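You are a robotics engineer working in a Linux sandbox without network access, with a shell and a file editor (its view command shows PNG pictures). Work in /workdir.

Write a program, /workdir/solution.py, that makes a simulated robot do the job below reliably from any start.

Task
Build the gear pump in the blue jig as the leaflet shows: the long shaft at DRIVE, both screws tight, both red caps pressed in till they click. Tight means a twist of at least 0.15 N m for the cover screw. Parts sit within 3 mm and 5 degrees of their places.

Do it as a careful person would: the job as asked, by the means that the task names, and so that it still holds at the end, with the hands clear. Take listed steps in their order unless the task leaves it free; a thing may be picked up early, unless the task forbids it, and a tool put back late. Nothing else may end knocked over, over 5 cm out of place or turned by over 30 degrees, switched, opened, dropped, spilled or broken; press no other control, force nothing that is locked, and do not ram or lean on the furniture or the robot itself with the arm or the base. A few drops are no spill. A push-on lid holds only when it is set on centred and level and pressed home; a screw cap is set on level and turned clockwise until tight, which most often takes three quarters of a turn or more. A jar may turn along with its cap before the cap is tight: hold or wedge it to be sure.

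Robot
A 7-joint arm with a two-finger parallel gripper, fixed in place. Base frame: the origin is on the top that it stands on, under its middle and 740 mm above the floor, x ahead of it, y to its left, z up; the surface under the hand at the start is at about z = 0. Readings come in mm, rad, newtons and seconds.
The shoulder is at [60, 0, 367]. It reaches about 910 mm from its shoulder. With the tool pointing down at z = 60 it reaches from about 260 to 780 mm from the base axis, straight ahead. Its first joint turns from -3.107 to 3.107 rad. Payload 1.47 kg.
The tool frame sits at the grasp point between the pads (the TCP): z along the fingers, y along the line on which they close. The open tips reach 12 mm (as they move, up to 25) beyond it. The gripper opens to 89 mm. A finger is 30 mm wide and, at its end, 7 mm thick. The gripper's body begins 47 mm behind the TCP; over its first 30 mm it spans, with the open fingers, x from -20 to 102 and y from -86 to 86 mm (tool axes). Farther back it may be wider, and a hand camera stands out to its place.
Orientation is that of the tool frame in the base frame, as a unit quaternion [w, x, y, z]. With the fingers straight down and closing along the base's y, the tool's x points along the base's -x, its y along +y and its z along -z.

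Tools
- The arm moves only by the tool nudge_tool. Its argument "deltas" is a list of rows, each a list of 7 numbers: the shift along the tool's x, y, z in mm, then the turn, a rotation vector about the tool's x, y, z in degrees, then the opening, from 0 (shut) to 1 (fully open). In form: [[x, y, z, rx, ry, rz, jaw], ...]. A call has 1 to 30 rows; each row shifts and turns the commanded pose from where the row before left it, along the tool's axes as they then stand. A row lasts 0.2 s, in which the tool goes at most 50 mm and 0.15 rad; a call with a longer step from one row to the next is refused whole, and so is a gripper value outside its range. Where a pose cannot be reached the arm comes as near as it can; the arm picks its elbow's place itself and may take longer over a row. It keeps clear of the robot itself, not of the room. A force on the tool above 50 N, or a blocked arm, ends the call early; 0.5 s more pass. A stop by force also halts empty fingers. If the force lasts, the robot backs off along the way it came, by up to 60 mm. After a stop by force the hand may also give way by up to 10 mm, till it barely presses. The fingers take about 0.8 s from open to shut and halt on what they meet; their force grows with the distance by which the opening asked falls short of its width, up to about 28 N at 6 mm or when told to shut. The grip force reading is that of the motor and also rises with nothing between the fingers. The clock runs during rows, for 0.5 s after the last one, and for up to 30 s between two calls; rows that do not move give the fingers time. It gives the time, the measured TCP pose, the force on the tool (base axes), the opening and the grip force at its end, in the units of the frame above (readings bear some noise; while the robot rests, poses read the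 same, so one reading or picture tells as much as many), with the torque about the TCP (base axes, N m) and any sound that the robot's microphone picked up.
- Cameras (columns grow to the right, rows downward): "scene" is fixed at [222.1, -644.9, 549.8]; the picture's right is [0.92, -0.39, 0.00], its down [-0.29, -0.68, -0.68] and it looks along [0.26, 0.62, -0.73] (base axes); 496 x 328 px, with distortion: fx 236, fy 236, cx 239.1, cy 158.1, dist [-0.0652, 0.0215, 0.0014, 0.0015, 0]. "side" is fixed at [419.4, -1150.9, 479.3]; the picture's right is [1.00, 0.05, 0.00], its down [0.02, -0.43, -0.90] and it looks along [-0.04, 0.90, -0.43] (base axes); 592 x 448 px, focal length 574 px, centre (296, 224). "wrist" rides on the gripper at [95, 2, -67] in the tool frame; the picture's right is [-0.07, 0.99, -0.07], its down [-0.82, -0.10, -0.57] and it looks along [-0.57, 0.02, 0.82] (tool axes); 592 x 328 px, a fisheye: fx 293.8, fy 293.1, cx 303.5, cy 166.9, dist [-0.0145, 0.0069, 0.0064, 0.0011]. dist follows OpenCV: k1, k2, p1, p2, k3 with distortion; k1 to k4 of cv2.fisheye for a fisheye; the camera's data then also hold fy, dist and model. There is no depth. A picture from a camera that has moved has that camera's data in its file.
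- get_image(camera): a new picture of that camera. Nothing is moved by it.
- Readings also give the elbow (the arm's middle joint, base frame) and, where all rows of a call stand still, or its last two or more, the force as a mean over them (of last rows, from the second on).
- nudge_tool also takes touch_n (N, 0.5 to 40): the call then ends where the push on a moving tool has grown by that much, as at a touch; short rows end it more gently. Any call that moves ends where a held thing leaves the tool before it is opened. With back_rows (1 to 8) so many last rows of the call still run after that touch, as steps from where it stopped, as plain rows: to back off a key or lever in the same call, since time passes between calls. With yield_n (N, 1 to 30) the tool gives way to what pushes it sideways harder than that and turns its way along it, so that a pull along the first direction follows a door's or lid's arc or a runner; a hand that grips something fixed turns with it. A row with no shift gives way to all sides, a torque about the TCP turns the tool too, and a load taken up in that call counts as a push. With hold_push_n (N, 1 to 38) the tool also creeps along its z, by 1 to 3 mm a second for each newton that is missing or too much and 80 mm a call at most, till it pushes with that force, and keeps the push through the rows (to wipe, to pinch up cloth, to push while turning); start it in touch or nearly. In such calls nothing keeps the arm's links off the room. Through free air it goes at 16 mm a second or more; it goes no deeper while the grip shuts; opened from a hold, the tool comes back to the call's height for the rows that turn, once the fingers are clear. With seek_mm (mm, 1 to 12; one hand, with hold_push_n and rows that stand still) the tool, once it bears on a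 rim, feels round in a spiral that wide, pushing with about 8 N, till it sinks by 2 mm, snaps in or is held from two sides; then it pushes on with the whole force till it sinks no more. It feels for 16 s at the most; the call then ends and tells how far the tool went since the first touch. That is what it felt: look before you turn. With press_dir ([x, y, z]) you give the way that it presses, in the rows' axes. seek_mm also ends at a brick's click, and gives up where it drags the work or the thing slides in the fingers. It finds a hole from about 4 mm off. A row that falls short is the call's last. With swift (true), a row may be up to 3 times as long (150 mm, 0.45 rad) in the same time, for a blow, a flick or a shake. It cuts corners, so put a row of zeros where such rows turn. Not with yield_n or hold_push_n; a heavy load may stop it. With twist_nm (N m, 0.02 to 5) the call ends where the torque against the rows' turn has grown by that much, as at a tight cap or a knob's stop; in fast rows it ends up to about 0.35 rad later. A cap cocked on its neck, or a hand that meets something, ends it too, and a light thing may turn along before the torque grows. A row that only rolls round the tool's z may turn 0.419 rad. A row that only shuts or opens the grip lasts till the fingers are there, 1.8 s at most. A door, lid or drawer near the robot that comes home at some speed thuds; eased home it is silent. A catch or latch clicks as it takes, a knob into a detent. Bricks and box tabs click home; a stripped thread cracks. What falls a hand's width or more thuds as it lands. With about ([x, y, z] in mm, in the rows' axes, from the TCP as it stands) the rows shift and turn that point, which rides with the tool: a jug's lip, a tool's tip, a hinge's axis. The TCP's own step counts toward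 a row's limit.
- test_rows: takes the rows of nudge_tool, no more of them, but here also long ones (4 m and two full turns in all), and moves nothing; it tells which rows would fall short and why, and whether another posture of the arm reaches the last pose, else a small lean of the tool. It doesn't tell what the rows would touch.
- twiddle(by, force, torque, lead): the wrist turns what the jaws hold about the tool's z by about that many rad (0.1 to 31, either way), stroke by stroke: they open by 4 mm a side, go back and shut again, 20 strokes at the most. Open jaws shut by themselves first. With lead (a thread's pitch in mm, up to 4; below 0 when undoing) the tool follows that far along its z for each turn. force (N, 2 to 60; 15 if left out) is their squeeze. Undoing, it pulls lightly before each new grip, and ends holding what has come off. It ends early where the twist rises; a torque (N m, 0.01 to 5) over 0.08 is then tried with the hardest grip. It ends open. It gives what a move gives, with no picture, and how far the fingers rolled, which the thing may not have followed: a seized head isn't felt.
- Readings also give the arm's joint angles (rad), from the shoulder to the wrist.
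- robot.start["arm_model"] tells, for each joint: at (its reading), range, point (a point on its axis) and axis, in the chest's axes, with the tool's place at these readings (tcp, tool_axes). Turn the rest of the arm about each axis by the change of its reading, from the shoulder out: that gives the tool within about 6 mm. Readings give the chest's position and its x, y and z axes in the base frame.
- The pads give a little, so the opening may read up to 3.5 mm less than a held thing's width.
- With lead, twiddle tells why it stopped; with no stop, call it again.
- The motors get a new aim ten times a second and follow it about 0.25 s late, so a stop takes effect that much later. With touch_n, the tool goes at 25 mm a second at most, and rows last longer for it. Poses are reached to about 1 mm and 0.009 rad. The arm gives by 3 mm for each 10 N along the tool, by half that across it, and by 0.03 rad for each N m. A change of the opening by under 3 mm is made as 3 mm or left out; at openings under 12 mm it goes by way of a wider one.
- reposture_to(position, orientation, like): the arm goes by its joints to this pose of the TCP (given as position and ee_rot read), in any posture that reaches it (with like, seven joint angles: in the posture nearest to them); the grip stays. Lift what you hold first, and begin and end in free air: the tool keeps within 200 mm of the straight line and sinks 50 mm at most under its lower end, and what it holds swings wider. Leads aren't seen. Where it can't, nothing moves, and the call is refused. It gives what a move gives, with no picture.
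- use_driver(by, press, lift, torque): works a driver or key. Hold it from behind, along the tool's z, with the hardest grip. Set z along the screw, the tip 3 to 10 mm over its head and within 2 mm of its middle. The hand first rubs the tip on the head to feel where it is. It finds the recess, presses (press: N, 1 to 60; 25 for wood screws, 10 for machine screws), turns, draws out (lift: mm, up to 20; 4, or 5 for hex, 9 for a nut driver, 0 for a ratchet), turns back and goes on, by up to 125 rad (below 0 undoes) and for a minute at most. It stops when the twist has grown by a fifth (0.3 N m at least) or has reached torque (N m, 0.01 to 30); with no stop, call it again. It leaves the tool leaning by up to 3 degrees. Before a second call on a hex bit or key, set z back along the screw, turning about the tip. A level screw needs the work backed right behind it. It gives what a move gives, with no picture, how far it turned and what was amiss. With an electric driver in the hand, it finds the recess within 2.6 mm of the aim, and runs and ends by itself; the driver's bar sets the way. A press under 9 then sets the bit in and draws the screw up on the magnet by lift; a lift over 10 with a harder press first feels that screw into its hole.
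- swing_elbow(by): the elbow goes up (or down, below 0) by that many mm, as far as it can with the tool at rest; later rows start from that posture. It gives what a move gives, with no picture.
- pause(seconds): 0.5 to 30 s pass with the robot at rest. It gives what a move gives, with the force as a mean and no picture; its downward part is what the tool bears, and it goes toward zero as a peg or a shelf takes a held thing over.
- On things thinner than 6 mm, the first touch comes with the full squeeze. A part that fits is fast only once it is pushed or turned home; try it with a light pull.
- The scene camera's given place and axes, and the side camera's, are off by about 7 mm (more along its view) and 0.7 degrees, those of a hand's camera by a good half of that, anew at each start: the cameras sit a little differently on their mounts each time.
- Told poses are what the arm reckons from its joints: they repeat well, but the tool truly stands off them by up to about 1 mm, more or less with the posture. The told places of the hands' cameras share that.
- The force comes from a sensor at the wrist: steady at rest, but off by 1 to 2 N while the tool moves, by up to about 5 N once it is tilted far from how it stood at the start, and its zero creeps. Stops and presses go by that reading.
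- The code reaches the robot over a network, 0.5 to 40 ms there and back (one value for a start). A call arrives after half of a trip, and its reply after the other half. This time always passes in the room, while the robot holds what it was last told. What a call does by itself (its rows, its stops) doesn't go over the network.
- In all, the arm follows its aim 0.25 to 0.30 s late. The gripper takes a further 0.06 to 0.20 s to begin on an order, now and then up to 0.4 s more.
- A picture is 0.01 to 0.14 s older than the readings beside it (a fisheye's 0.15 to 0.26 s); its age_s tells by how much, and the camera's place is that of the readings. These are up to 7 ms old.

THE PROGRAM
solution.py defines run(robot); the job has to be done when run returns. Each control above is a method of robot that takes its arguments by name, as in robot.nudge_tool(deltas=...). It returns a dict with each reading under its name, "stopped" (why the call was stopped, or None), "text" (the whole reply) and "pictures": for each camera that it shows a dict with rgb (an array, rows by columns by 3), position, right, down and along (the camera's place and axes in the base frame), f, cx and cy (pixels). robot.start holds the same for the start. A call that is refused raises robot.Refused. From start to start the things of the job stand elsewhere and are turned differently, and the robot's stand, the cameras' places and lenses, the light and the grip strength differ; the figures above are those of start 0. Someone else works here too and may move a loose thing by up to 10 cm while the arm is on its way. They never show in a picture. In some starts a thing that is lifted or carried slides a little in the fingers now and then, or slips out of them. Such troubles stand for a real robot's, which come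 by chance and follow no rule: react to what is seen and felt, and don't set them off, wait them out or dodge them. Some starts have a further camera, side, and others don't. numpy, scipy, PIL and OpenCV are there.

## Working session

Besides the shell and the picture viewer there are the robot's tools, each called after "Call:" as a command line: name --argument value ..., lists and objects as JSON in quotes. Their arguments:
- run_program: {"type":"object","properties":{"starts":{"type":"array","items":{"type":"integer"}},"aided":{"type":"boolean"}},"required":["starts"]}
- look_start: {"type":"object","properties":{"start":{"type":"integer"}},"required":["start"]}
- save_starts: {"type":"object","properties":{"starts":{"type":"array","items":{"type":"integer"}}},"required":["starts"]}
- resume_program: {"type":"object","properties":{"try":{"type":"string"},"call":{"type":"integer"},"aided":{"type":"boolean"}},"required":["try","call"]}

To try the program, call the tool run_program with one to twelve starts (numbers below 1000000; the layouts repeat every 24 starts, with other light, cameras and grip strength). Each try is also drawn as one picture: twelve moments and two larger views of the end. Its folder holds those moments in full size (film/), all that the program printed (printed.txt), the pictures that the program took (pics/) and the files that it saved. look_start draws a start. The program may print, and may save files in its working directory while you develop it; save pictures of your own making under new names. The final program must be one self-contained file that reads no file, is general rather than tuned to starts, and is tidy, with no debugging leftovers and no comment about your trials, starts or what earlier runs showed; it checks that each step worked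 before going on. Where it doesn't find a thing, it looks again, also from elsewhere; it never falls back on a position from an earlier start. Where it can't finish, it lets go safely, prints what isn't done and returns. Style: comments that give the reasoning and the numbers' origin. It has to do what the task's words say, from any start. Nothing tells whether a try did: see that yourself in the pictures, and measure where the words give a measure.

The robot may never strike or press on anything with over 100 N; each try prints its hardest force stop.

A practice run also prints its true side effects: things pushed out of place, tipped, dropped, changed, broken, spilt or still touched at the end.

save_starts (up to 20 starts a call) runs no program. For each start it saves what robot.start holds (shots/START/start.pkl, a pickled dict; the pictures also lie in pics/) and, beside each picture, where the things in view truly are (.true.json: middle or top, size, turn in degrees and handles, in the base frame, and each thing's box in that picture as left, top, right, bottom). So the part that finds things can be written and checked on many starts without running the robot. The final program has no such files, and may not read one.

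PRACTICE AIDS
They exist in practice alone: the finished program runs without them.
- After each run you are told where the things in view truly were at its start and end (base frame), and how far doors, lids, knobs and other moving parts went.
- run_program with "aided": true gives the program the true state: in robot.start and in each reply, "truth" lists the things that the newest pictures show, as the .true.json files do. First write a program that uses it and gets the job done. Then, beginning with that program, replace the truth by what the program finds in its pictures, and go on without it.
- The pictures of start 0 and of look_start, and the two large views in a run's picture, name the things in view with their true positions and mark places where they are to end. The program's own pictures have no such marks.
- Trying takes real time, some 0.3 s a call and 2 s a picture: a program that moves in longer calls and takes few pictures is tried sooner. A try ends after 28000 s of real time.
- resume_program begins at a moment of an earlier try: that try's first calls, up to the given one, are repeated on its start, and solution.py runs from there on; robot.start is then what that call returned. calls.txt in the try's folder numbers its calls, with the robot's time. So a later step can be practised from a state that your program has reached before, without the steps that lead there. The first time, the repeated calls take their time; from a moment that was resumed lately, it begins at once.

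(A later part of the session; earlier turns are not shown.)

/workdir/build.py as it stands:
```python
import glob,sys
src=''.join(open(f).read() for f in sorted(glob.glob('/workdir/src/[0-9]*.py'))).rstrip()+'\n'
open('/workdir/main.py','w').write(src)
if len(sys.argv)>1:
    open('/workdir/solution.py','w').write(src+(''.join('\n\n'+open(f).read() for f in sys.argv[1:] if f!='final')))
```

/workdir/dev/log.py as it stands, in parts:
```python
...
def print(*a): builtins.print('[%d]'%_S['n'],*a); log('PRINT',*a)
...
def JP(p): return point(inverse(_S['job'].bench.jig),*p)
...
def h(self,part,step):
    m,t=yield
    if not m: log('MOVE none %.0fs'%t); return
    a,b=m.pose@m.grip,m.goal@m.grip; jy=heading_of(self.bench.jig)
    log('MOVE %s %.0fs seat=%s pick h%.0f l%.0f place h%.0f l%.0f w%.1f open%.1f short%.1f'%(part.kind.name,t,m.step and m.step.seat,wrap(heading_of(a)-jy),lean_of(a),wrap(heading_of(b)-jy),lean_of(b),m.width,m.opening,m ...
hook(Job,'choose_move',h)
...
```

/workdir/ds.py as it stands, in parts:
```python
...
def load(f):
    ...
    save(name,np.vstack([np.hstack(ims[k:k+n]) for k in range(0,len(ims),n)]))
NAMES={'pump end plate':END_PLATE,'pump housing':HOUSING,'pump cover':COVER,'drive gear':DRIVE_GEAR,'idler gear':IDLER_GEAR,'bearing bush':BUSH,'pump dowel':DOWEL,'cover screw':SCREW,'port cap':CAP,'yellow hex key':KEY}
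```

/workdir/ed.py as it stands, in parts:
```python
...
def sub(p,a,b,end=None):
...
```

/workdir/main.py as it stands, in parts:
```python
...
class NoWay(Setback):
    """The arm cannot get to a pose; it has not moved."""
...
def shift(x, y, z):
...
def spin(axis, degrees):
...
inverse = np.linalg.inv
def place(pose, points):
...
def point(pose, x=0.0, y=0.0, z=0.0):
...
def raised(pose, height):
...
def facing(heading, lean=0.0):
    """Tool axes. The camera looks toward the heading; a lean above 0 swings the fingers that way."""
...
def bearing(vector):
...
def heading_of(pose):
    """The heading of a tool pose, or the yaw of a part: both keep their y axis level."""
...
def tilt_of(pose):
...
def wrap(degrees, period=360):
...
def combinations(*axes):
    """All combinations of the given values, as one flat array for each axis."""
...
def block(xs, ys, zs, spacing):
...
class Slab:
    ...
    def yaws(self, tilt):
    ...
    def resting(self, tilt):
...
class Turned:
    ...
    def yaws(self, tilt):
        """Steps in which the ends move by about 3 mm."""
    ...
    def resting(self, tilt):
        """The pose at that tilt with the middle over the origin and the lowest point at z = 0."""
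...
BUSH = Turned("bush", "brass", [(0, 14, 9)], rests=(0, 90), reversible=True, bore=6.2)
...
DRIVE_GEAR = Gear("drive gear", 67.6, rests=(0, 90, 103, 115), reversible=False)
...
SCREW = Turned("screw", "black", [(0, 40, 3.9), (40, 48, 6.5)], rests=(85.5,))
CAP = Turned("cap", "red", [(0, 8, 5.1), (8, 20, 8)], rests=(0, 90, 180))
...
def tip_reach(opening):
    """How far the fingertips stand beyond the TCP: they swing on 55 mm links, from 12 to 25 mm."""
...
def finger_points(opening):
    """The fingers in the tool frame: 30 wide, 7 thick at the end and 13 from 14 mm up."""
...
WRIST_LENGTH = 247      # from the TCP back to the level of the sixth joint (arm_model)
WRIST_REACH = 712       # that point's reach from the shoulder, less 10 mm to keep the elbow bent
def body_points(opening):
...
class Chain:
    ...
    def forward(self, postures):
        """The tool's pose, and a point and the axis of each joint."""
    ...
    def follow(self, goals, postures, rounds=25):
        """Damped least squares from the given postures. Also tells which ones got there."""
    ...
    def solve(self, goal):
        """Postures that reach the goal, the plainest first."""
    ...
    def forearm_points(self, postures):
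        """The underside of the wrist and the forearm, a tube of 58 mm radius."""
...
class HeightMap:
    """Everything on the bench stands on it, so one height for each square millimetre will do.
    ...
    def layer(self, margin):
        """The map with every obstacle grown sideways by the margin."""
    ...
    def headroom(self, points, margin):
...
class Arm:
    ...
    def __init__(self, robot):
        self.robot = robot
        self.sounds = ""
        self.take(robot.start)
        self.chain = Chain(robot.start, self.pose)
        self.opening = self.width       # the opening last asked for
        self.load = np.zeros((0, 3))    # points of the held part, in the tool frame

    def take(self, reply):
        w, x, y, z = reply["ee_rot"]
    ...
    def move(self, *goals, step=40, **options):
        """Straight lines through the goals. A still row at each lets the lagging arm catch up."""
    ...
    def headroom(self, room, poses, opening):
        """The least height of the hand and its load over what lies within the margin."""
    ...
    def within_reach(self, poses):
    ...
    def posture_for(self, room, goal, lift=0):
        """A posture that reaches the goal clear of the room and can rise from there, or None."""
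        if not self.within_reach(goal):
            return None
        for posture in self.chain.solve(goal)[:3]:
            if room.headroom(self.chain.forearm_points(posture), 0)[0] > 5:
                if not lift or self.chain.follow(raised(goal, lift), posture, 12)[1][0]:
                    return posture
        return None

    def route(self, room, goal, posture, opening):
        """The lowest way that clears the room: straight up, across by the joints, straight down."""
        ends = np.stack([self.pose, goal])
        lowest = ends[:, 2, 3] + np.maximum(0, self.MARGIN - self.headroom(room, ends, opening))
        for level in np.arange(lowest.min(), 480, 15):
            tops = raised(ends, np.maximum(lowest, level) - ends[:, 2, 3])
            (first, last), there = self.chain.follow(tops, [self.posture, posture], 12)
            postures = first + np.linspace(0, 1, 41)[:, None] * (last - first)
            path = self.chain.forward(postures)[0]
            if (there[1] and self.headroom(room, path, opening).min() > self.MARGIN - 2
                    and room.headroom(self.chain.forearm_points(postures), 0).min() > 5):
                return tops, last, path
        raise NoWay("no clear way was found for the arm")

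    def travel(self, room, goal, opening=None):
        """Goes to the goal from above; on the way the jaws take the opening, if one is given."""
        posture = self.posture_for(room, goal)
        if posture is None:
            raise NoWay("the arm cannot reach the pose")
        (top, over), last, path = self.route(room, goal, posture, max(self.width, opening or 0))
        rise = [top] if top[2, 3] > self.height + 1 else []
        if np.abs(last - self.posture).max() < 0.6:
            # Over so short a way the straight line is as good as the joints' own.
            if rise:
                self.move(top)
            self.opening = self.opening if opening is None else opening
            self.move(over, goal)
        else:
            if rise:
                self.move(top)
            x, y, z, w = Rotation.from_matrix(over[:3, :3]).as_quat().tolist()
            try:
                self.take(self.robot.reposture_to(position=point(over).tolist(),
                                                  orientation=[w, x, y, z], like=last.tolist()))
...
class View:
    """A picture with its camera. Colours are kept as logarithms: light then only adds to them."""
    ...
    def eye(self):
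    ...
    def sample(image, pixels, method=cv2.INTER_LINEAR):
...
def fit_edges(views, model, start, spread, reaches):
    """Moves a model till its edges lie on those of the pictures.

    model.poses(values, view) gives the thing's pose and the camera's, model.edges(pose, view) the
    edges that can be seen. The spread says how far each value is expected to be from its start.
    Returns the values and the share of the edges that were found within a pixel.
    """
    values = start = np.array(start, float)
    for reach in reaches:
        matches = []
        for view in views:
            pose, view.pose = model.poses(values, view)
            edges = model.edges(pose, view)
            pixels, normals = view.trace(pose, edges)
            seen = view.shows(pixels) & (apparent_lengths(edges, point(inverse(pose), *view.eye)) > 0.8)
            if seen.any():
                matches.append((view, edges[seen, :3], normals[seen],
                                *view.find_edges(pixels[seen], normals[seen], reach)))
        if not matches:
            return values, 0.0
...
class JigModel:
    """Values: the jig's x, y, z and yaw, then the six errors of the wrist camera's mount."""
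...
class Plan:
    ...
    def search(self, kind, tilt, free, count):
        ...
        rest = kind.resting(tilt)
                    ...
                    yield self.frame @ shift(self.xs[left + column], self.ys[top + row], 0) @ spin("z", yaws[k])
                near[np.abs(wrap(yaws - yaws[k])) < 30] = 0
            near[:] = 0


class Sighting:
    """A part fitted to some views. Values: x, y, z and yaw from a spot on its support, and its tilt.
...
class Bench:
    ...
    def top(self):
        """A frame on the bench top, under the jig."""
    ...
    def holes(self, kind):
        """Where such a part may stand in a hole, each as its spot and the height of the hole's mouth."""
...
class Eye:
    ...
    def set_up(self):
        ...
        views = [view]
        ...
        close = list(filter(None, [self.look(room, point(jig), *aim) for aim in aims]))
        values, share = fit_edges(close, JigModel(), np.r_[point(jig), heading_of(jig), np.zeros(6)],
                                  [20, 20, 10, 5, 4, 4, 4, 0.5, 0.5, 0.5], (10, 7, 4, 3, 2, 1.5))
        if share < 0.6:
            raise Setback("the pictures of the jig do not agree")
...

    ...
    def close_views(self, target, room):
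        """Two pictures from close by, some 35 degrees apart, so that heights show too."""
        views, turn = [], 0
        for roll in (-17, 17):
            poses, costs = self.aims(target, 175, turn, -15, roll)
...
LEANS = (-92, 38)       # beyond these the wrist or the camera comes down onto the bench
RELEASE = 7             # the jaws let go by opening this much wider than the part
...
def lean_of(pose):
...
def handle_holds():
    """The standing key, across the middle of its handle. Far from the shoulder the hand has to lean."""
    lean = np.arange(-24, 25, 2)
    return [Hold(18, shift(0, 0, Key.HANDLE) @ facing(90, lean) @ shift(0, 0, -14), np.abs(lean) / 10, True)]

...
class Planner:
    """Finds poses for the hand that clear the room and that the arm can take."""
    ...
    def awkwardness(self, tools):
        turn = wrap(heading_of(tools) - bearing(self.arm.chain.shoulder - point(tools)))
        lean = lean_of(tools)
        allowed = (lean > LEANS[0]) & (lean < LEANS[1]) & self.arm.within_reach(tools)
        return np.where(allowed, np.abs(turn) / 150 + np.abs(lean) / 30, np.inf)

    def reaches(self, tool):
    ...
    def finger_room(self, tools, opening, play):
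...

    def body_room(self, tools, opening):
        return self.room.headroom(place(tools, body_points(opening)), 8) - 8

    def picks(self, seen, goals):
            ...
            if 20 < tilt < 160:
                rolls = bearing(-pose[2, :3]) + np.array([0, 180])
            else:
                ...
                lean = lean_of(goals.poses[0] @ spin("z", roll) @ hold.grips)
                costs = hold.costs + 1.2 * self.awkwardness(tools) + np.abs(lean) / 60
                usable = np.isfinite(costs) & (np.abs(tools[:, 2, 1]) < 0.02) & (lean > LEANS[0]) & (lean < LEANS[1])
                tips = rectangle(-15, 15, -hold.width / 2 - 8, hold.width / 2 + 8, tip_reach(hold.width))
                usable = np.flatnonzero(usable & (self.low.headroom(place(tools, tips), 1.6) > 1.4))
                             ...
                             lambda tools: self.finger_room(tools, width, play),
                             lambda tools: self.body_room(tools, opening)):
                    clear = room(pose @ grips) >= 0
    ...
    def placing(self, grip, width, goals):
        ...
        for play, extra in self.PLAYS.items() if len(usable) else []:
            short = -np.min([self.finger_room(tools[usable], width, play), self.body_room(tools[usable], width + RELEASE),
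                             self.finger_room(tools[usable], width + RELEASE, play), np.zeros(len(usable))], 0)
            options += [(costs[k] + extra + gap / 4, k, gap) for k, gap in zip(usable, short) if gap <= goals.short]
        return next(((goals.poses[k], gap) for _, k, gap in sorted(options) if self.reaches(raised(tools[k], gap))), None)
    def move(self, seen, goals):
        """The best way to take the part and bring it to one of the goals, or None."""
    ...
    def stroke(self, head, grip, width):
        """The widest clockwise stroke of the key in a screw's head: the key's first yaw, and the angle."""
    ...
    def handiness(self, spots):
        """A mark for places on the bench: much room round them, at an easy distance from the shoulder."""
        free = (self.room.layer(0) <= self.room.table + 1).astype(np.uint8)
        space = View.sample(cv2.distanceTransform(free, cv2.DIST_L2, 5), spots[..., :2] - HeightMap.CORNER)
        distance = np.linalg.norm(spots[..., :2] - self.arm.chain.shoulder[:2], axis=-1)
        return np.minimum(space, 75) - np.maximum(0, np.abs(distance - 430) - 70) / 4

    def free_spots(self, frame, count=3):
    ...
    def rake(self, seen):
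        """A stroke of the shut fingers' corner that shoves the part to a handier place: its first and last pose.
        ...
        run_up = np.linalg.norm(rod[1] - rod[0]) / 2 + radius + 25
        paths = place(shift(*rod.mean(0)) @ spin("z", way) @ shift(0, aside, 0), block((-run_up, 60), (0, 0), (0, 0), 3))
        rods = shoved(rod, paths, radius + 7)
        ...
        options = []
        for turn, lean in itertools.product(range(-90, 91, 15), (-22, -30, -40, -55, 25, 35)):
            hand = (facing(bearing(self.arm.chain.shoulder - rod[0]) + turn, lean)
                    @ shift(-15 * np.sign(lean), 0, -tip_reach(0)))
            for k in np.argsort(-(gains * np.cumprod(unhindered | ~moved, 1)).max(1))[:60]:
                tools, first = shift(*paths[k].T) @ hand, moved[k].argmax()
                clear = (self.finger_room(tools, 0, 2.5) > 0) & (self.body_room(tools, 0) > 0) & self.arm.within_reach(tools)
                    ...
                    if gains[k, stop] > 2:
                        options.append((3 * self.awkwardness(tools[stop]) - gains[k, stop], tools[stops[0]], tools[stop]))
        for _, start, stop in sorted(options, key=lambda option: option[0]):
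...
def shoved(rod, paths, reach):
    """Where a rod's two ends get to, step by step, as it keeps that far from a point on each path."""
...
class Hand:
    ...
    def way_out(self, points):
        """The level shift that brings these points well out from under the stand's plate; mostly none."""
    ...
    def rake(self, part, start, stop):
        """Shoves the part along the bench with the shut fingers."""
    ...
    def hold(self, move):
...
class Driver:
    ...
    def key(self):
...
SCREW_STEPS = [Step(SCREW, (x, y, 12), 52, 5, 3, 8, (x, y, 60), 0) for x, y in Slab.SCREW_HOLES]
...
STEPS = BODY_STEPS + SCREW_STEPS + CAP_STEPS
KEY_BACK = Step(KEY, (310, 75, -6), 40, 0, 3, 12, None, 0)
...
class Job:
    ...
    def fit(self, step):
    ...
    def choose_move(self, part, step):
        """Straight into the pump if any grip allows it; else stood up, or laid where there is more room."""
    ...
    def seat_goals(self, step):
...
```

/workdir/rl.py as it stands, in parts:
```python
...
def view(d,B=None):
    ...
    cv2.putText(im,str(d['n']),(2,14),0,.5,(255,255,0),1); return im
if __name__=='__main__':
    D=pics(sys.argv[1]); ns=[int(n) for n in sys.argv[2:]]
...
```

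```bash
cd /workdir && cat ed.py && python3 - <<'E'
from ed import sub
# --- arm
sub(3,'''        self.load = np.zeros((0, 3))    # points of the held part, in the tool frame
''','''        self.load = np.zeros((0, 3))    # points of the held part, in the tool frame
        self.favour = 0                 # the hand's preferred turn; it changes so that no attempt repeats a failed one
''')
sub(3,'''        """A posture that reaches the goal clear of the room and can rise from there, or None."""
        if not self.within_reach(goal):
            return None
        for posture in self.chain.solve(goal)[:3]:
            if room.headroom(self.chain.forearm_points(posture), 0)[0] > 5:
                if not lift or self.chain.follow(raised(goal, lift), posture, 12)[1][0]:
                    return posture
        return None
''','''        """A posture that reaches the goal clear of the room, or None.

        For a plan, the hand must also be able to rise by the lift, with 0.2 rad to spare in each joint.
        """
        if not self.within_reach(goal):
            return None
        for posture in self.chain.solve(goal)[:3]:
            if room.headroom(self.chain.forearm_points(posture), 0)[0] > (10 if lift else 5):
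                both, there = self.chain.follow(raised(goal, np.array([0, lift])), [posture, posture], 12)
                if not lift or (there.all() and np.minimum(both - self.chain.low, self.chain.high - both).min() > 0.2):
                    return posture
        return None
''')
sub(3,'''        for level in np.arange(lowest.min(), 480, 15):
            tops = raised(ends, np.maximum(lowest, level) - ends[:, 2, 3])
            (first, last), there = self.chain.follow(tops, [self.posture, posture], 12)
            postures = first + np.linspace(0, 1, 41)[:, None] * (last - first)
            path = self.chain.forward(postures)[0]
            if (there[1] and self.headroom(room, path, opening).min() > self.MARGIN - 2
                    and room.headroom(self.chain.forearm_points(postures), 0).min() > 5):
                return tops, last, path
''','''        over, last = goal, posture
        for level in np.arange(lowest.min(), 480, 15):
            tops = raised(ends, np.maximum(lowest, level) - ends[:, 2, 3])
            both, there = self.chain.follow(tops, [self.posture, posture], 12)
            if there[1]:
                over, last = tops[1], both[1]
            postures = np.linspace(both[0], last, 41)
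            path = self.chain.forward(postures)[0]
            if (self.headroom(room, path[1:-1], opening).min() > self.MARGIN - 2
                    and room.headroom(self.chain.forearm_points(postures[1:]), 0).min() > 3):
                return (tops[0], over), last, path
''')
sub(3,'''        rise = [top] if top[2, 3] > self.height + 1 else []
        if np.abs(last - self.posture).max() < 0.6:
            # Over so short a way the straight line is as good as the joints' own.
            if rise:
                self.move(top)
''','''        if top[2, 3] > self.height + 1:
            self.move(top)
        if np.abs(last - self.posture).max() < 0.6:
            # Over so short a way the straight line is as good as the joints' own.
''')
sub(3,'''            if rise:
                self.move(top)
            x, y''','''            x, y''')
# --- jig
sub(7,'''        values, share = fit_edges(close, JigModel(), np.r_[point(jig), heading_of(jig), np.zeros(6)],
                                  [20, 20, 10, 5, 4, 4, 4, 0.5, 0.5, 0.5], (10, 7, 4, 3, 2, 1.5))
        if share < 0.6:''','''        fits = [fit_edges(close, JigModel(), np.r_[point(jig, z=z), heading_of(jig), np.zeros(6)],
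                          [20, 20, 10, 5, 4, 4, 4, 0.5, 0.5, 0.5], (20, 14, 10, 7, 4, 3, 2, 1.5)) for z in (-7, 0, 7)]
        values, share = max(fits, key=lambda fit: fit[1])
        if share < 0.65:        # a true fit finds nine tenths of the edges, a false one about half''')
sub(7,'''        for view in views:
            view.pose = view.told @ self.mount''','''        for view in views + close:
            view.pose = view.told @ self.mount''')
sub(7,"views, turn = [], 0\n","views, turn = [], self.arm.favour\n")
# --- search
sub(5,"near[np.abs(wrap(yaws - yaws[k])) < 30] = 0","near[np.abs(wrap(yaws - yaws[k])) < min(30, yaws[-1] / 4 + 1)] = 0")
# --- planner
sub(8,'''        turn = wrap(heading_of(tools) - bearing(self.arm.chain.shoulder - point(tools)))
        lean = lean_of(tools)
        allowed = (lean > LEANS[0]) & (lean < LEANS[1]) & self.arm.within_reach(tools)
        return np.where(allowed, np.abs(turn) / 150 + np.abs(lean) / 30, np.inf)
''','''        shoulder = self.arm.chain.shoulder
        turn = wrap(heading_of(tools) - bearing(shoulder - point(tools)) - self.arm.favour)
        lean = lean_of(tools)
        cramp = np.maximum(0, 260 - np.linalg.norm((point(tools, z=-WRIST_LENGTH) - shoulder)[..., :2], axis=-1))
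        allowed = (lean > LEANS[0]) & (lean < LEANS[1]) & self.arm.within_reach(tools)
        return np.where(allowed, np.abs(turn) / 150 + np.abs(lean) / 30 + cramp / 60, np.inf)
''')
sub(8,'''    def body_room(self, tools, opening):
        return self.room.headroom(place(tools, body_points(opening)), 8) - 8
''','''    def body_room(self, tools, opening, play=5):
        return self.room.headroom(place(tools, body_points(opening)), play + 3) - play - 1
''')
sub(8,"rolls = bearing(-pose[2, :3]) + np.array([0, 180])","""# A round flank can also be taken with the hand tipped sideways, away from something tall.
                tips = (0, 11, -11) if hold.width < 19 else (0,)
                rolls = bearing(-pose[2, :3]) + sum(combinations((0, 180), tips))""")
sub(8,'''                costs = hold.costs + 1.2 * self.awkwardness(tools) + np.abs(lean) / 60
                usable = np.isfinite(costs) & (np.abs(tools[:, 2, 1]) < 0.02) & (lean > LEANS[0]) & (lean < LEANS[1])
''','''                tipped = np.abs(tools[:, 2, 1])
                costs = hold.costs + 1.2 * self.awkwardness(tools) + np.abs(lean) / 60 + 12 * tipped
                usable = np.isfinite(costs) & (tipped < 0.2) & (lean > LEANS[0]) & (lean < LEANS[1])
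''')
sub(8,"lambda tools: self.body_room(tools, opening)):","lambda tools: self.body_room(tools, opening, play)):")
sub(8,'''            short = -np.min([self.finger_room(tools[usable], width, play), self.body_room(tools[usable], width + RELEASE),
                             self.finger_room(tools[usable], width + RELEASE, play), np.zeros(len(usable))], 0)
''','''            short = -np.min([np.zeros(len(usable)), self.body_room(tools[usable], width + RELEASE, play)]
                            + [self.finger_room(tools[usable], width + wider, play) for wider in (0, RELEASE)], 0)
''')
sub(8,"tips = (0, 11, -11) if","sideways = (0, 11, -11) if")
sub(8,"combinations((0, 180), tips))","combinations((0, 180), sideways))")
sub(8,'''        """A mark for places on the bench: much room round them, at an easy distance from the shoulder."""
        free = (self.room.layer(0) <= self.room.table + 1).astype(np.uint8)
        space = View.sample(cv2.distanceTransform(free, cv2.DIST_L2, 5), spots[..., :2] - HeightMap.CORNER)
        distance = np.linalg.norm(spots[..., :2] - self.arm.chain.shoulder[:2], axis=-1)
        return np.minimum(space, 75) - np.maximum(0, np.abs(distance - 430) - 70) / 4
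''','''        """A mark for places on the bench: room for the fingers and the hand, at an easy distance from the shoulder."""
        distance = np.linalg.norm(spots[..., :2] - self.arm.chain.shoulder[:2], axis=-1)
        merit = -np.maximum(0, np.abs(distance - 430) - 70) / 4 - np.maximum(0, distance - WRIST_REACH)
        for height, enough in ((1, 75), (90, 100)):
            space = cv2.distanceTransform((self.room.layer(0) <= self.room.table + height).astype(np.uint8), cv2.DIST_L2, 5)
            merit = merit + np.minimum(View.sample(space, spots[..., :2] - HeightMap.CORNER), enough)
        return merit
''')
sub(8,"block((-run_up, 60), (0, 0), (0, 0), 3))","block((-run_up, 80), (0, 0), (0, 0), 3))")
sub(8,'''        for turn, lean in itertools.product(range(-90, 91, 15), (-22, -30, -40, -55, 25, 35)):
            hand = (facing(bearing(self.arm.chain.shoulder - rod[0]) + turn, lean)
                    @ shift(-15 * np.sign(lean), 0, -tip_reach(0)))
            for k in np.argsort(-(gains * np.cumprod(unhindered | ~moved, 1)).max(1))[:60]:
''','''        promising = np.argsort(-(gains * np.cumprod(unhindered | ~moved, 1)).max(1))[:60]
        for turn, lean, tip in itertools.product(range(-90, 91, 18), (-22, -30, -40, -55, 25, 35), (0, 18, -18)):
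            hand = (spin("z", bearing(self.arm.chain.shoulder - rod[0]) + turn) @ spin("x", tip) @ facing(0, lean)
                    @ shift(-15 * np.sign(lean), 0, -tip_reach(0)))
            hand = raised(hand, -place(hand, finger_points(0))[:, 2].min())
            for k in promising if self.body_room(shift(*rod.mean(0)) @ hand, 0) > 0 else []:
''')
sub(8,"options.append((3 * self.awkwardness(tools[stop]) - gains[k, stop], tools[stops[0]], tools[stop]))",
 "cost = 3 * self.awkwardness(tools[stop]) + abs(tip) / 3 - gains[k, stop]\n                        options.append((cost, tools[stops[0]], tools[stop]))")
sub(8,"facing(90, lean) @ shift(0, 0, -14)","facing(90, lean) @ shift(0, 0, -5)")
sub(8,'''"""The standing key, across the middle of its handle. Far from the shoulder the hand has to lean."""''','''"""The standing key, its handle in the middle of the pads. Far from the shoulder the hand has to lean."""''')
E
cat > t19.py <<'E'
"""planner test on benches made from the truth; args: start[:seed]"""
from rl import *
import json,os
def truth(s):
    out={}
    for f in glob.glob('/workdir/shots/%d/pics/*.true.json'%s):
        d=json.load(open(f))
        for t in (d if isinstance(d,list) else d['things']): out[t['name'],tuple(t['centre'])]=t
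    return list(out.values())
def put(p,spot,tilt,floor=-np.inf):
    s=p.seen=Sighting.__new__(Sighting); s.kind=p.kind; s.spot=spot; s.tilt=tilt; s.floor=floor; s.pose=spot@p.kind.resting(tilt); p.where=s.middle
def mk(s,seed=0):
    class R: pass
    r=R(); r.start=pickle.load(open('/workdir/shots/%d/start.pkl'%s,'rb')); job=Job(r); T=truth(s); rng=np.random.default_rng(seed*100+s)
    ds=[t for t in T if t['name']=='pump dowel' and t['tilt']<5]; yaw=ds[0]['yaw']; ds.sort(key=lambda t:np.dot(t['centre'],point(spin('z',yaw),1)))
    jig=shift(*ds[0]['centre'])@spin('z',yaw)@shift(-159,20,-15); top=raised(jig,-10)
    L=[t for t in T if t['name']=='leaflet']; L=shift(*L[0]['centre'][:2],top[2,3])@spin('z',L[0]['yaw'])@shift(0,-94.5,0) if L else top@shift(60,215,0)
    B=job.eye.bench=Bench(jig,L); put(B.key,jig@shift(310,75,-6)@spin('z',90),0,jig[2,3]+40)
    for t in T:
        K=NAMES.get(t['name']); p=next((p for p in B.parts if p.kind is K and not p.seen),None)
        if not p: continue
        c=np.array(t['centre']); tilt=min(K.rests,key=lambda x:min(abs(x-t['tilt']),abs(180-x-t['tilt']) if K.reversible else 999))
        h=[h for h in B.holes(K) if np.linalg.norm((point(h[0])-c)[:2])<4]
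        if h and tilt==0 or h and K is SCREW: put(p,h[0][0],0,h[0][1]); continue
        off={SCREW:107*rng.choice([-1,1]),CAP:180}.get(K,90*rng.choice([-1,1])) if tilt%180 else 0
        put(p,shift(*c[:2],top[2,3])@spin('z',t['yaw']+off),tilt)
    for p in B.parts[:-1]:
        if p.seen and p.seen.floor>-np.inf: continue
        base=p.seen.spot if p.seen else top@shift(150,-60,0); tilt=p.seen.tilt if p.seen else p.kind.rests[-1]
        if seed and len(p.kind.rests)>1 and rng.random()<.4 and p.kind is not BUSH: tilt=rng.choice(p.kind.rests)
        room=B.room(p); old=p.seen
        for k in range(300):
            a=(40 if seed or not old else k/5); put(p,shift(*rng.uniform(-a,a,2),0)@base@spin('z',rng.uniform(-1,1)*(180 if seed else k*2)),tilt)
            pts=place(p.seen.pose,np.vstack([p.kind.skin,(p.kind.skin+p.kind.skin[::-1])/2])); pts[:,2]=top[2,3]+1
            if room.headroom(pts,4 if seed else 0)>0 and np.linalg.norm((p.where-job.arm.chain.shoulder)[:2])<825: break
        else: p.seen=old
    return job,B
def trip(job,room,tool,w,least):
    arm=job.arm; goal=raised(tool,max(least,12-arm.headroom(room,tool,w))); q=arm.posture_for(room,goal)
    if q is None: raise NoWay('hover unreachable')
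    arm.route(room,goal,q,w); arm.pose,arm.posture=goal,q
def test(arg,verbose):
    job,B=mk(*map(int,arg.split(':'))); jy=heading_of(B.jig); out=[]; t0=time.time(); JP=lambda p:point(inverse(B.jig),*p)[:2].round().astype(int)
    for step in STEPS:
        ps=[p for p in B.parts if p.kind is step.kind and p.seen]
        if not ps: out.append(step.kind.name+' lost'); continue
        seq=''; first=None
        for k in range(7):
            part=min(ps,key=lambda p:p.seen.tilt>20); K=part.kind; T=tilt_of(part.seen.pose); room=B.room(part); first=first or '%s T%.0f%s a%.0f'%(K.name,T,JP(part.seen.middle),wrap(bearing(part.seen.pose[:3,2])-jy))
            try:
                m=job.choose_move(part,step)
                if not m:
                    a,b=Planner(job.arm,room).rake(part.seen); seq+='R'
                    rod=place(part.seen.pose,[[0,0,5],[0,0,K.length-5]] if not isinstance(K,Slab) else [[-19,0,0],[19,0,0]])*[1,1,0]; c=[15*np.sign(lean_of(a)),0,tip_reach(0)]
                    new=shoved(rod,np.linspace(point(a,*c),point(b,*c),30)[None]*[1,1,0],(27 if isinstance(K,Slab) else K.sections[:,2].mean())+7)[0,-1]
                    if verbose: print('   RAKE',K.name,'h%.0f l%.0f'%(wrap(heading_of(a)-jy),lean_of(a)),*place(inverse(B.jig),[point(a,*c),point(b,*c),*rod,*new])[:,:2].round())
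                    M=shift(*new[0])@spin('z',bearing(new[1]-new[0])-bearing(rod[1]-rod[0]))@shift(*-rod[0]); put(part,M@part.seen.spot,part.seen.tilt); continue
                a,b=m.pose@m.grip,m.goal@m.grip
                if verbose: print('   %s T%.0f seat=%s pick h%.0f l%.0f r%.2f place h%.0f l%.0f w%.0f open%.0f short%.0f'%(K.name,T,m.step and m.step.seat[:2],wrap(heading_of(a)-jy),lean_of(a),a[2,1],wrap(heading_of(b)-jy),lean_of(b),m.width,m.opening,m.short),JP(point(m.goal)) if not m.step else '')
                job.arm.load=np.zeros((0,3)); wo=job.hand.way_out(np.vstack([place(a,finger_points(m.opening)),place(m.pose,K.skin)])); trip(job,B.room(),wo@a,m.opening,25)
                job.arm.load=place(inverse(m.grip),K.skin); trip(job,room,b,m.width,m.step.mouth-m.step.seat[2]+10 if m.step else 15)
            except Setback as e: seq+='!!'+str(e)[:22]; break
            seq+='S' if m.step is step else 'P' if m.step else 'U' if tilt_of(m.goal)<40<T else 'L'
            if m.step is step: break
            tg=tilt_of(m.goal); mid=point(m.goal,z=K.length/2)
            if m.step: put(part,m.goal,0,m.goal[2,3]+7)
            elif tg<40: put(part,shift(*mid[:2],B.top[2,3])@spin('z',heading_of(m.goal)),0)
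            else: put(part,shift(*mid[:2],B.top[2,3])@spin('z',bearing(m.goal[:3,2])),min(K.rests,key=lambda x:abs(x-tg)) if not(K.reversible and tg>100) else tg)
        else: seq+='!!loop'
        if len(seq)>2: out.append(first+' '+seq)
        part.seen=None; part.seat=shift(*step.seat)@spin('z',np.random.uniform(0,36)*(K is DRIVE_GEAR))
        if step is SCREW_STEPS[-1]:
            P=Planner(job.arm,B.room(B.key)); m=P.move(B.key.seen,job.seat_goals(KEY_BACK))
            if not m: out.append('!!key'); continue
            st=[P.stroke(point(B.pump,*s.spot),m.grip,18)[1] for s in SCREW_STEPS]
            if min(st)<240: out.append('strokes %s'%st)
    print(arg,'%.0fs'%(time.time()-t0),'; '.join(out),flush=True)
if __name__=='__main__':
    for a in sys.argv[1:]:
        try: test(a,len(sys.argv)==2)
        except Exception as e:
            import traceback; print(a,traceback.format_exc()[-400:])
E
cat > par <<'E'
#!/bin/bash
# par script args... : splits the args over two processes
s=$1; shift; a=(); b=(); i=0
for x in "$@"; do if (( i++ % 2 )); then b+=($x); else a+=($x); fi; done
export OMP_NUM_THREADS=1 OPENBLAS_NUM_THREADS=1
python3 $s "${a[@]}" > v/o1.txt 2>&1 & python3 $s "${b[@]}" > v/o2.txt 2>&1; wait; cat v/o1.txt v/o2.txt
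E
chmod +x par; python3 build.py; timeout 570 ./par t19.py 0 1 2 27 4 5 6 7 8 9 10 11 12 13 14 15 16 17 18 19 20 22 23
```

```text
import glob
def sub(p,a,b,end=None):
    p=glob.glob('/workdir/src/%02d*'%p)[0] if isinstance(p,int) else p
    s=open(p).read(); assert s.count(a)==1,(p,a,s.count(a))
    if end: i=s.index(a); j=s.index(end,i+len(a)) if end!='EOF' else len(s); s=s[:i]+b+s[j:]
    else: s=s.replace(a,b)
    open(p,'w').write(s)
0 7s 
2 23s drive gear T115[ 211 -221] a-82 LLLLLLL!!loop
4 19s 
6 9s 
8 23s cap T90[115  51] a-26 LPS
10 9s 
12 33s cover T0[-246  -77] a46 LLLLLLL!!loop; screw T86[355  28] a9 !!the fingers can neithe
14 63s screw T86[394  11] a154 RR!!the fingers can neithe
16 9s 
18 33s cap T90[252  25] a-74 LLLLLLL!!loop
20 17s 
23 8s 
1 11s 
27 43s screw T86[301 131] a0 RLS; cap T90[185 178] a-87 LLLLLLL!!loop; cap T90[262  30] a147 LLLLLLL!!loop
5 58s cap T90[148  98] a-76 LLLLLLL!!loop; cap T90[159  25] a156 LLLLLLL!!loop
7 42s idler gear T0[ 311 -121] a-2 RRS; screw T86[308  25] a29 !!the fingers can neithe
9 9s idler gear T54[ 317 -118] a45 LUS
11 37s 
13 46s cap T90[ 73 110] a-118 LLLLLLL!!loop; cap T90[114 136] a66 LLLLLLL!!loop
15 24s screw T86[401 -29] a149 RLS
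17 42s screw T86[228 -77] a165 !!the fingers can neithe
19 64s screw T86[205 -69] a37 RLS; cap T90[ 73 160] a-16 LLLLLLL!!loop; cap T90[165   9] a38 RLLLLLL!!loop
22 40s cap T90[119   0] a-40 LLLLLLL!!loop; cap T90[ 61 116] a26 LLLLLLL!!loop
```

```bash
cd /workdir && ls && wc -l src/* && cat src/01_geometry.py src/02_parts.py
```

```text
__pycache__
ba0.py
base0.py
build.py
dev
ds.py
ed.py
ev
exp0.py
fitc.py
kin0.py
lg
main.py
mont.py
mount0.npy
par
pics
rl.py
runs
shots
solution.py
src
start0
t1.py
t10.py
t11.py
t12.py
t13.py
t14.py
t15.py
t16.py
t17.py
t18.py
t19.py
t2.py
t3.py
t4.py
t5.py
t6.py
t7.py
t8.py
t9.py
tools.py
tr.py
tv
v
   146 src/01_geometry.py
   191 src/02_parts.py
   348 src/03_robot.py
   245 src/04_camera.py
   166 src/05_search.py
   165 src/06_bench.py
   222 src/07_looking.py
   291 src/08_grips.py
   311 src/09_hand.py
   225 src/10_job.py
  2310 total
"""Builds the gear pump in the blue jig, in the order of the leaflet.

The wrist camera finds the jig and is calibrated on it, then finds the parts by their colour and
outline. Each part is looked at again just before it is taken. Grips and paths are chosen against
a height map of the bench. Each step is checked by touch, by sound or by the wrist's torque.

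Lengths are in mm, forces in N, angles in degrees (joint angles in rad). A pose is a 4 x 4 matrix
in the base frame; the helpers also take stacks of poses.
"""
import copy
import functools
import itertools
from collections import namedtuple

import cv2
import numpy as np
from scipy.optimize import least_squares
from scipy.spatial.transform import Rotation


class Setback(Exception):
    """One attempt went wrong; the step can be tried again after a new look."""


class NoWay(Setback):
    """The arm cannot get to a pose; it has not moved."""


class CannotFinish(Exception):
    """The job has to be left unfinished."""


# ---------------------------------------------------------------------------------------------
# Geometry
# ---------------------------------------------------------------------------------------------

def shift(x, y, z):
    offset = np.stack(np.broadcast_arrays(x, y, z), -1)
    pose = np.tile(np.eye(4), offset.shape[:-1] + (1, 1))
    pose[..., :3, 3] = offset
    return pose


def spin(axis, degrees):
    angle = np.radians(np.asarray(degrees, float))
    i, j = {"x": (1, 2), "y": (2, 0), "z": (0, 1)}[axis]
    pose = np.tile(np.eye(4), angle.shape + (1, 1))
    pose[..., i, i] = pose[..., j, j] = np.cos(angle)
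    pose[..., j, i], pose[..., i, j] = np.sin(angle), -np.sin(angle)
    return pose


def rigid(position, rotation):
    pose = shift(*position)
    pose[:3, :3] = rotation
    return pose


def twist(values):
    """The pose for a shift and a rotation vector (degrees), given as six numbers."""
    return rigid(values[:3], Rotation.from_rotvec(np.radians(values[3:6])).as_matrix())


def untwist(pose):
    return np.r_[pose[:3, 3], np.degrees(Rotation.from_matrix(pose[:3, :3]).as_rotvec())]


inverse = np.linalg.inv


def place(pose, points):
    return np.asarray(points, float) @ np.swapaxes(pose[..., :3, :3], -1, -2) + pose[..., None, :3, 3]


def point(pose, x=0.0, y=0.0, z=0.0):
    return (pose @ np.array([x, y, z, 1.0]))[..., :3]


def raised(pose, height):
    return shift(0, 0, height) @ pose


def facing(heading, lean=0.0):
    """Tool axes. The camera looks toward the heading; a lean above 0 swings the fingers that way."""
    return spin("z", heading) @ spin("y", 180 - np.asarray(lean, float))


def bearing(vector):
    return np.degrees(np.arctan2(vector[..., 1], vector[..., 0]))


def heading_of(pose):
    """The heading of a tool pose, or the yaw of a part: both keep their y axis level."""
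    return bearing(pose[..., :3, 1]) - 90


def tilt_of(pose):
    return np.degrees(np.arccos(np.clip(pose[..., 2, 2], -1, 1)))


def wrap(degrees, period=360):
    return (degrees + period / 2) % period - period / 2


def unit(vectors):
    return vectors / (np.linalg.norm(vectors, axis=-1, keepdims=True) + 1e-9)


def combinations(*axes):
    """All combinations of the given values, as one flat array for each axis."""
    return [grid.ravel() for grid in np.meshgrid(*[np.asarray(a, float) for a in axes], indexing="ij")]


def block(xs, ys, zs, spacing):
    axes = [np.linspace(a, b, int(np.ceil(abs(b - a) / spacing)) + 1) for a, b in (xs, ys, zs)]
    return np.stack(combinations(*axes), -1)


def circle(x, y, z, radius, count=24):
    angle = np.arange(count) * 2 * np.pi / count
    return np.c_[x + radius * np.cos(angle), y + radius * np.sin(angle), np.full(count, float(z))]


def rectangle(x0, x1, y0, y1, z=0.0):
    return np.array([[x0, y0, z], [x1, y0, z], [x1, y1, z], [x0, y1, z]], float)


def loop(points):
    """An edge is a list of short pieces, each a row of its middle and its span. This one is closed."""
    return np.c_[points, (np.roll(points, -1, 0) - np.roll(points, 1, 0)) / 2]


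def stretch(start, end, spacing=2.5):
    """A straight edge."""
    start, end = np.asarray(start, float), np.asarray(end, float)
    count = max(2, int(np.linalg.norm(end - start) / spacing))
    points = start + (np.arange(count)[:, None] + 0.5) / count * (end - start)
    return np.c_[points, np.tile((end - start) / count, (count, 1))]


def sides(corners, inset, spacing):
    """The edges of a polygon, without its corners."""
    pairs = zip(corners, np.roll(corners, -1, 0))
    return np.vstack([stretch(a + inset * unit(b - a), b - inset * unit(b - a), spacing) for a, b in pairs])


# ---------------------------------------------------------------------------------------------
# The kinds of part
# ---------------------------------------------------------------------------------------------
# All sizes of the parts, the jig and the racks were measured in calibrated wrist pictures and with
# the jaws. A part's frame sits in the middle of its underside as it stands in the pump. For an eye
# given in that frame, a kind tells its edges and its swatches: points of a known material.

def from_above(eye):
    return unit(eye)[2] > 0.68


class Slab:
    """End plate, housing or cover: 92 x 54 with rounded corners. Rings are (x, y, z, radius)."""
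    rests = (0,)
    reversible = False
    DOWEL_HOLES = ((-33, -16), (33, 16))
    SCREW_HOLES = ((33, -16), (-33, 16))
    OUTLINE = np.vstack([circle(x, y, 0, 9.5, 16)[np.arange(4 * k, 4 * k + 5) % 16]
                         for k, (x, y) in enumerate([(36.5, 17.5), (-36.5, 17.5), (-36.5, -17.5), (36.5, -17.5)])])

    def __init__(self, name, material, top, rings, period):
        self.name, self.material, self.length, self.period = name, material, top, period
        self.skin = np.vstack([self.OUTLINE, self.OUTLINE + [0, 0, top], block((-36, 36), (-27, 27), (0, 0), 9)])
        rims = [sides(rectangle(-46, 46, -27, 27, top - 0.5), 9, 4)]
        rims += [loop(circle(x, y, top - 0.4, 5.4, 12)) for x, y in self.DOWEL_HOLES]
        rims += [loop(circle(x, y, top - 0.4, 4.6, 12)) for x, y in self.SCREW_HOLES]
        for x, y, z, radius in rings:
            rim = loop(circle(x, y, z - 0.4, radius, int(2.2 * radius)))
            rims.append(rim[rim[:, 0] * x >= 0])        # the housing's two bores run into each other
        self.rims = np.vstack(rims)
        self.bosses = [circle(*ring) for ring in rings if ring[2] > top]
        self.marks = {material: np.vstack([rectangle(-20, 20, -22, 22, top), circle(0, 0, top, 38, 2)])}

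    def edges(self, eye, held=False):
        return self.rims

    def swatches(self, eye):
        return self.marks

    def yaws(self, tilt):
        return np.arange(0, self.period, 4.0)

    def resting(self, tilt):
        return np.eye(4)

    def obstacles(self, pose):
        return [place(pose, points) for points in [self.skin] + self.bosses]


class Turned:
    """A part made of round sections, each given as (from z, to z, radius)."""
    period = 360

    def __init__(self, name, material, sections, rests, reversible=False, bore=0):
        self.name, self.material, self.sections = name, material, np.array(sections, float)
        self.rests, self.reversible, self.bore = rests, reversible, bore
        self.length = self.sections[-1, 1]
        self.skin = np.vstack([circle(0, 0, z, radius, 12) for low, high, radius in sections for z in (low, high)])

    def edges(self, eye, held=False):
        above = from_above(eye) and not held
        rows = np.vstack([rows for section in self.sections for rows in self.section_edges(eye, above, *section)])
        # On a plain part only the outline shows, where the line of sight misses the part both before
        # and behind. Teeth and metal end faces also stand out against the part itself.
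        steps = np.arange(1, 45, 1.2)
        if self.material in ("red", "black") or not (above or isinstance(self, Gear)):
            steps = np.r_[steps, -steps]
        rows = rows[~self.contains(rows[:, None, :3] + steps[:, None] * unit(eye - rows[:, :3])[:, None]).any(1)]
        if self.bore and above:
            rows = np.vstack([rows, loop(circle(0, 0, self.length, self.bore, 16))])
        return rows

    def contains(self, points):
        z, out = points[..., 2], np.hypot(points[..., 0], points[..., 1])
        radius = self.sections[np.searchsorted(self.sections[:-1, 1], z), 2]
        near_step = np.abs(z[..., None] - self.sections[:-1, 1]).min(-1, initial=1) < 0.2
        return (z > 0.2) & (z < self.length - 0.2) & (out < np.where(near_step, self.sections[0, 2], radius) - 0.7)

    def section_edges(self, eye, above, low, high, radius):
        rows = [loop(circle(0, 0, z, radius - 0.5, 16)) for z in (low, high)]       # the rims are chamfered
        aside = np.hypot(*eye[:2])
        if aside > 3 * radius:
            for side in (-1, 1):
                tangent = spin("z", bearing(eye) + side * np.degrees(np.arccos(radius / aside)))
                rows.append(stretch(point(tangent, radius, 0, low + 0.5), point(tangent, radius, 0, high - 0.5),
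                                    2 * np.linalg.norm(eye) / aside))
        return rows

    def swatches(self, eye):
        if from_above(eye):
            return {self.material: circle(0, 0, self.length, (self.bore + self.sections[-1, 2]) / 2, 8)}
        return {self.material: np.c_[np.zeros((8, 2)), np.linspace(2.5, self.length - 2.5, 8)]}

    def yaws(self, tilt):
        """Steps in which the ends move by about 3 mm."""
        if tilt % 180 == 0:
            return np.zeros(1)
        return np.arange(0, 180 if self.reversible and tilt == 90 else 360, 360 / round(self.length))

    def resting(self, tilt):
        """The pose at that tilt with the middle over the origin and the lowest point at z = 0."""
        pose = spin("y", tilt) @ shift(0, 0, -self.length / 2)
        return raised(pose, -place(pose, self.skin)[:, 2].min())

    def obstacles(self, pose):
        return list(place(pose, self.skin).reshape(len(self.sections), -1, 3))


class Gear(Turned):
    """Ten teeth, from radius 9.4 to 15, on a 12 mm shaft."""
    period = 36
    FACE = 29.6
    TOOTH = np.array([[9.4, -1.4, 0], [12, -1.7, 0], [14.8, -0.7, 0], [14.8, 0.7, 0], [12, 1.7, 0], [9.4, 1.4, 0]])

    def __init__(self, name, length, rests, reversible):
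        super().__init__(name, "steel", [(0, 12, 6), (12, self.FACE, 15), (self.FACE, length, 6)], rests, reversible)
        self.corners = place(spin("z", np.arange(0, 360, self.period)), self.TOOTH).reshape(-1, 3)
        self.spans = np.roll(self.corners, -1, 0) - self.corners

    def contains(self, points):
        out = np.hypot(points[..., 0], points[..., 1])
        aside = out * np.abs(np.sin(np.radians(wrap(bearing(points), self.period))))
        return super().contains(points) & ((out < 9.2) | (aside < np.interp(out, [9.4, 12, 14.8], [1.1, 1.4, 0.5])))

    def section_edges(self, eye, above, low, high, radius):
        # From above, the shaft's end is the clearest mark, and what lies under the teeth is in the dark.
        if high != self.FACE:
            weight = 1 if not above else 2 if high > self.FACE else 0
            return super().section_edges(eye, above, low, high, radius) * weight
        rows = [np.c_[self.corners + self.spans / 2 + [0, 0, z], self.spans] for z in ([high] if above else [low, high])]
        lit = np.cross(self.spans, eye - self.corners)[:, 2] < 0
        ridges = [] if above else self.corners[lit != np.roll(lit, 1)]
        return rows + [stretch(corner + [0, 0, low], corner + [0, 0, high], 4) for corner in ridges
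                       if np.linalg.norm(corner) > 11]

    def resting(self, tilt):
        """A lying gear rests on two teeth, wherever its shaft ends."""
        pose = super().resting(tilt) @ spin("z", self.period / 2)
        if abs(tilt) < 20:
            return pose
        return raised(pose, -place(pose @ shift(0, 0, self.sections[1, :2]), self.corners)[..., 2].min())

    def yaws(self, tilt):
        return super().yaws(tilt) if tilt else np.arange(0, self.period, 6.0)


class Key(Turned):
    """The hex key: a shaft, a neck and, along its y, a 72 x 18 x 18 handle with all its edges bevelled."""
    period = 180
    HANDLE = 107        # the height of the handle's middle
    CORNERS = np.vstack([np.stack(combinations(*3 * [(-1, 1)]), -1) * half
                         for half in ((9, 30.7, 3.7), (3.7, 36, 3.7), (3.7, 30.7, 9))]) + [0, 0, HANDLE]

    def __init__(self):
        super().__init__("hex key", "yellow", [(0, 88, 3.1), (88, 98, 7), (98, 116, 9)], rests=(87,))
        self.skin = np.vstack([self.skin[:48], self.CORNERS])

    def edges(self, eye, held=False):
        """The handle's outline and the end of the shaft, which the handle all but hides on a held key."""
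        rays = (self.CORNERS - eye) @ np.linalg.svd([eye - [0, 0, self.HANDLE]])[2].T
        hull = cv2.convexHull((rays[:, 1:] / rays[:, :1]).astype(np.float32), returnPoints=False)
        end, _, *flanks = self.section_edges(eye, False, 0, 44, self.sections[0, 2])
        return np.vstack([sides(self.CORNERS[hull.ravel()], 0.5, 2.5)] + ([] if held else [end] + flanks))

    def swatches(self, eye):
        return {self.material: block((0, 0), (-30, 30), (self.HANDLE, self.HANDLE), 8)}

    def yaws(self, tilt):
        return super().yaws(tilt) if tilt else np.arange(0, self.period, 5.0)


DRIVE_X = -12.5         # where the drive shaft stands; the idler's is opposite
PORTS = ((0, -17.4), (0, 17.4))
BOSS_TOP = 17.6         # the shaft seal and the disc over the idler stand this high on the cover

END_PLATE = Slab("end plate", "grey", 18, [(x, 0, 18, 9.4) for x in (DRIVE_X, -DRIVE_X)], period=180)
HOUSING = Slab("housing", "green", 18, [(x, 0, 18, 15.7) for x in (DRIVE_X, -DRIVE_X)], period=180)
COVER = Slab("cover", "grey", 16, [(DRIVE_X, 0, BOSS_TOP, 8.9), (DRIVE_X, 0, BOSS_TOP, 6.2), (-DRIVE_X, 0, BOSS_TOP, 8.2)]
             + [(x, y, 16, 5.6) for x, y in PORTS], period=360)
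COVER.marks["brass"] = circle(DRIVE_X, 0, BOSS_TOP, 7.6, 8)     # the seal tells the cover's way round

# The rests are the tilts at which a part lies still: on an end, on a flank or on two rims.
BUSH = Turned("bush", "brass", [(0, 14, 9)], rests=(0, 90), reversible=True, bore=6.2)
DOWEL = Turned("dowel", "bright", [(0, 42, 5)], rests=(0, 90), reversible=True)
DRIVE_GEAR = Gear("drive gear", 67.6, rests=(0, 90, 103, 115), reversible=False)
IDLER_GEAR = Gear("idler gear", 41.6, rests=(0, 54, 90), reversible=True)
SCREW = Turned("screw", "black", [(0, 40, 3.9), (40, 48, 6.5)], rests=(85.5,))
CAP = Turned("cap", "red", [(0, 8, 5.1), (8, 20, 8)], rests=(0, 90, 180))
KEY = Key()
```

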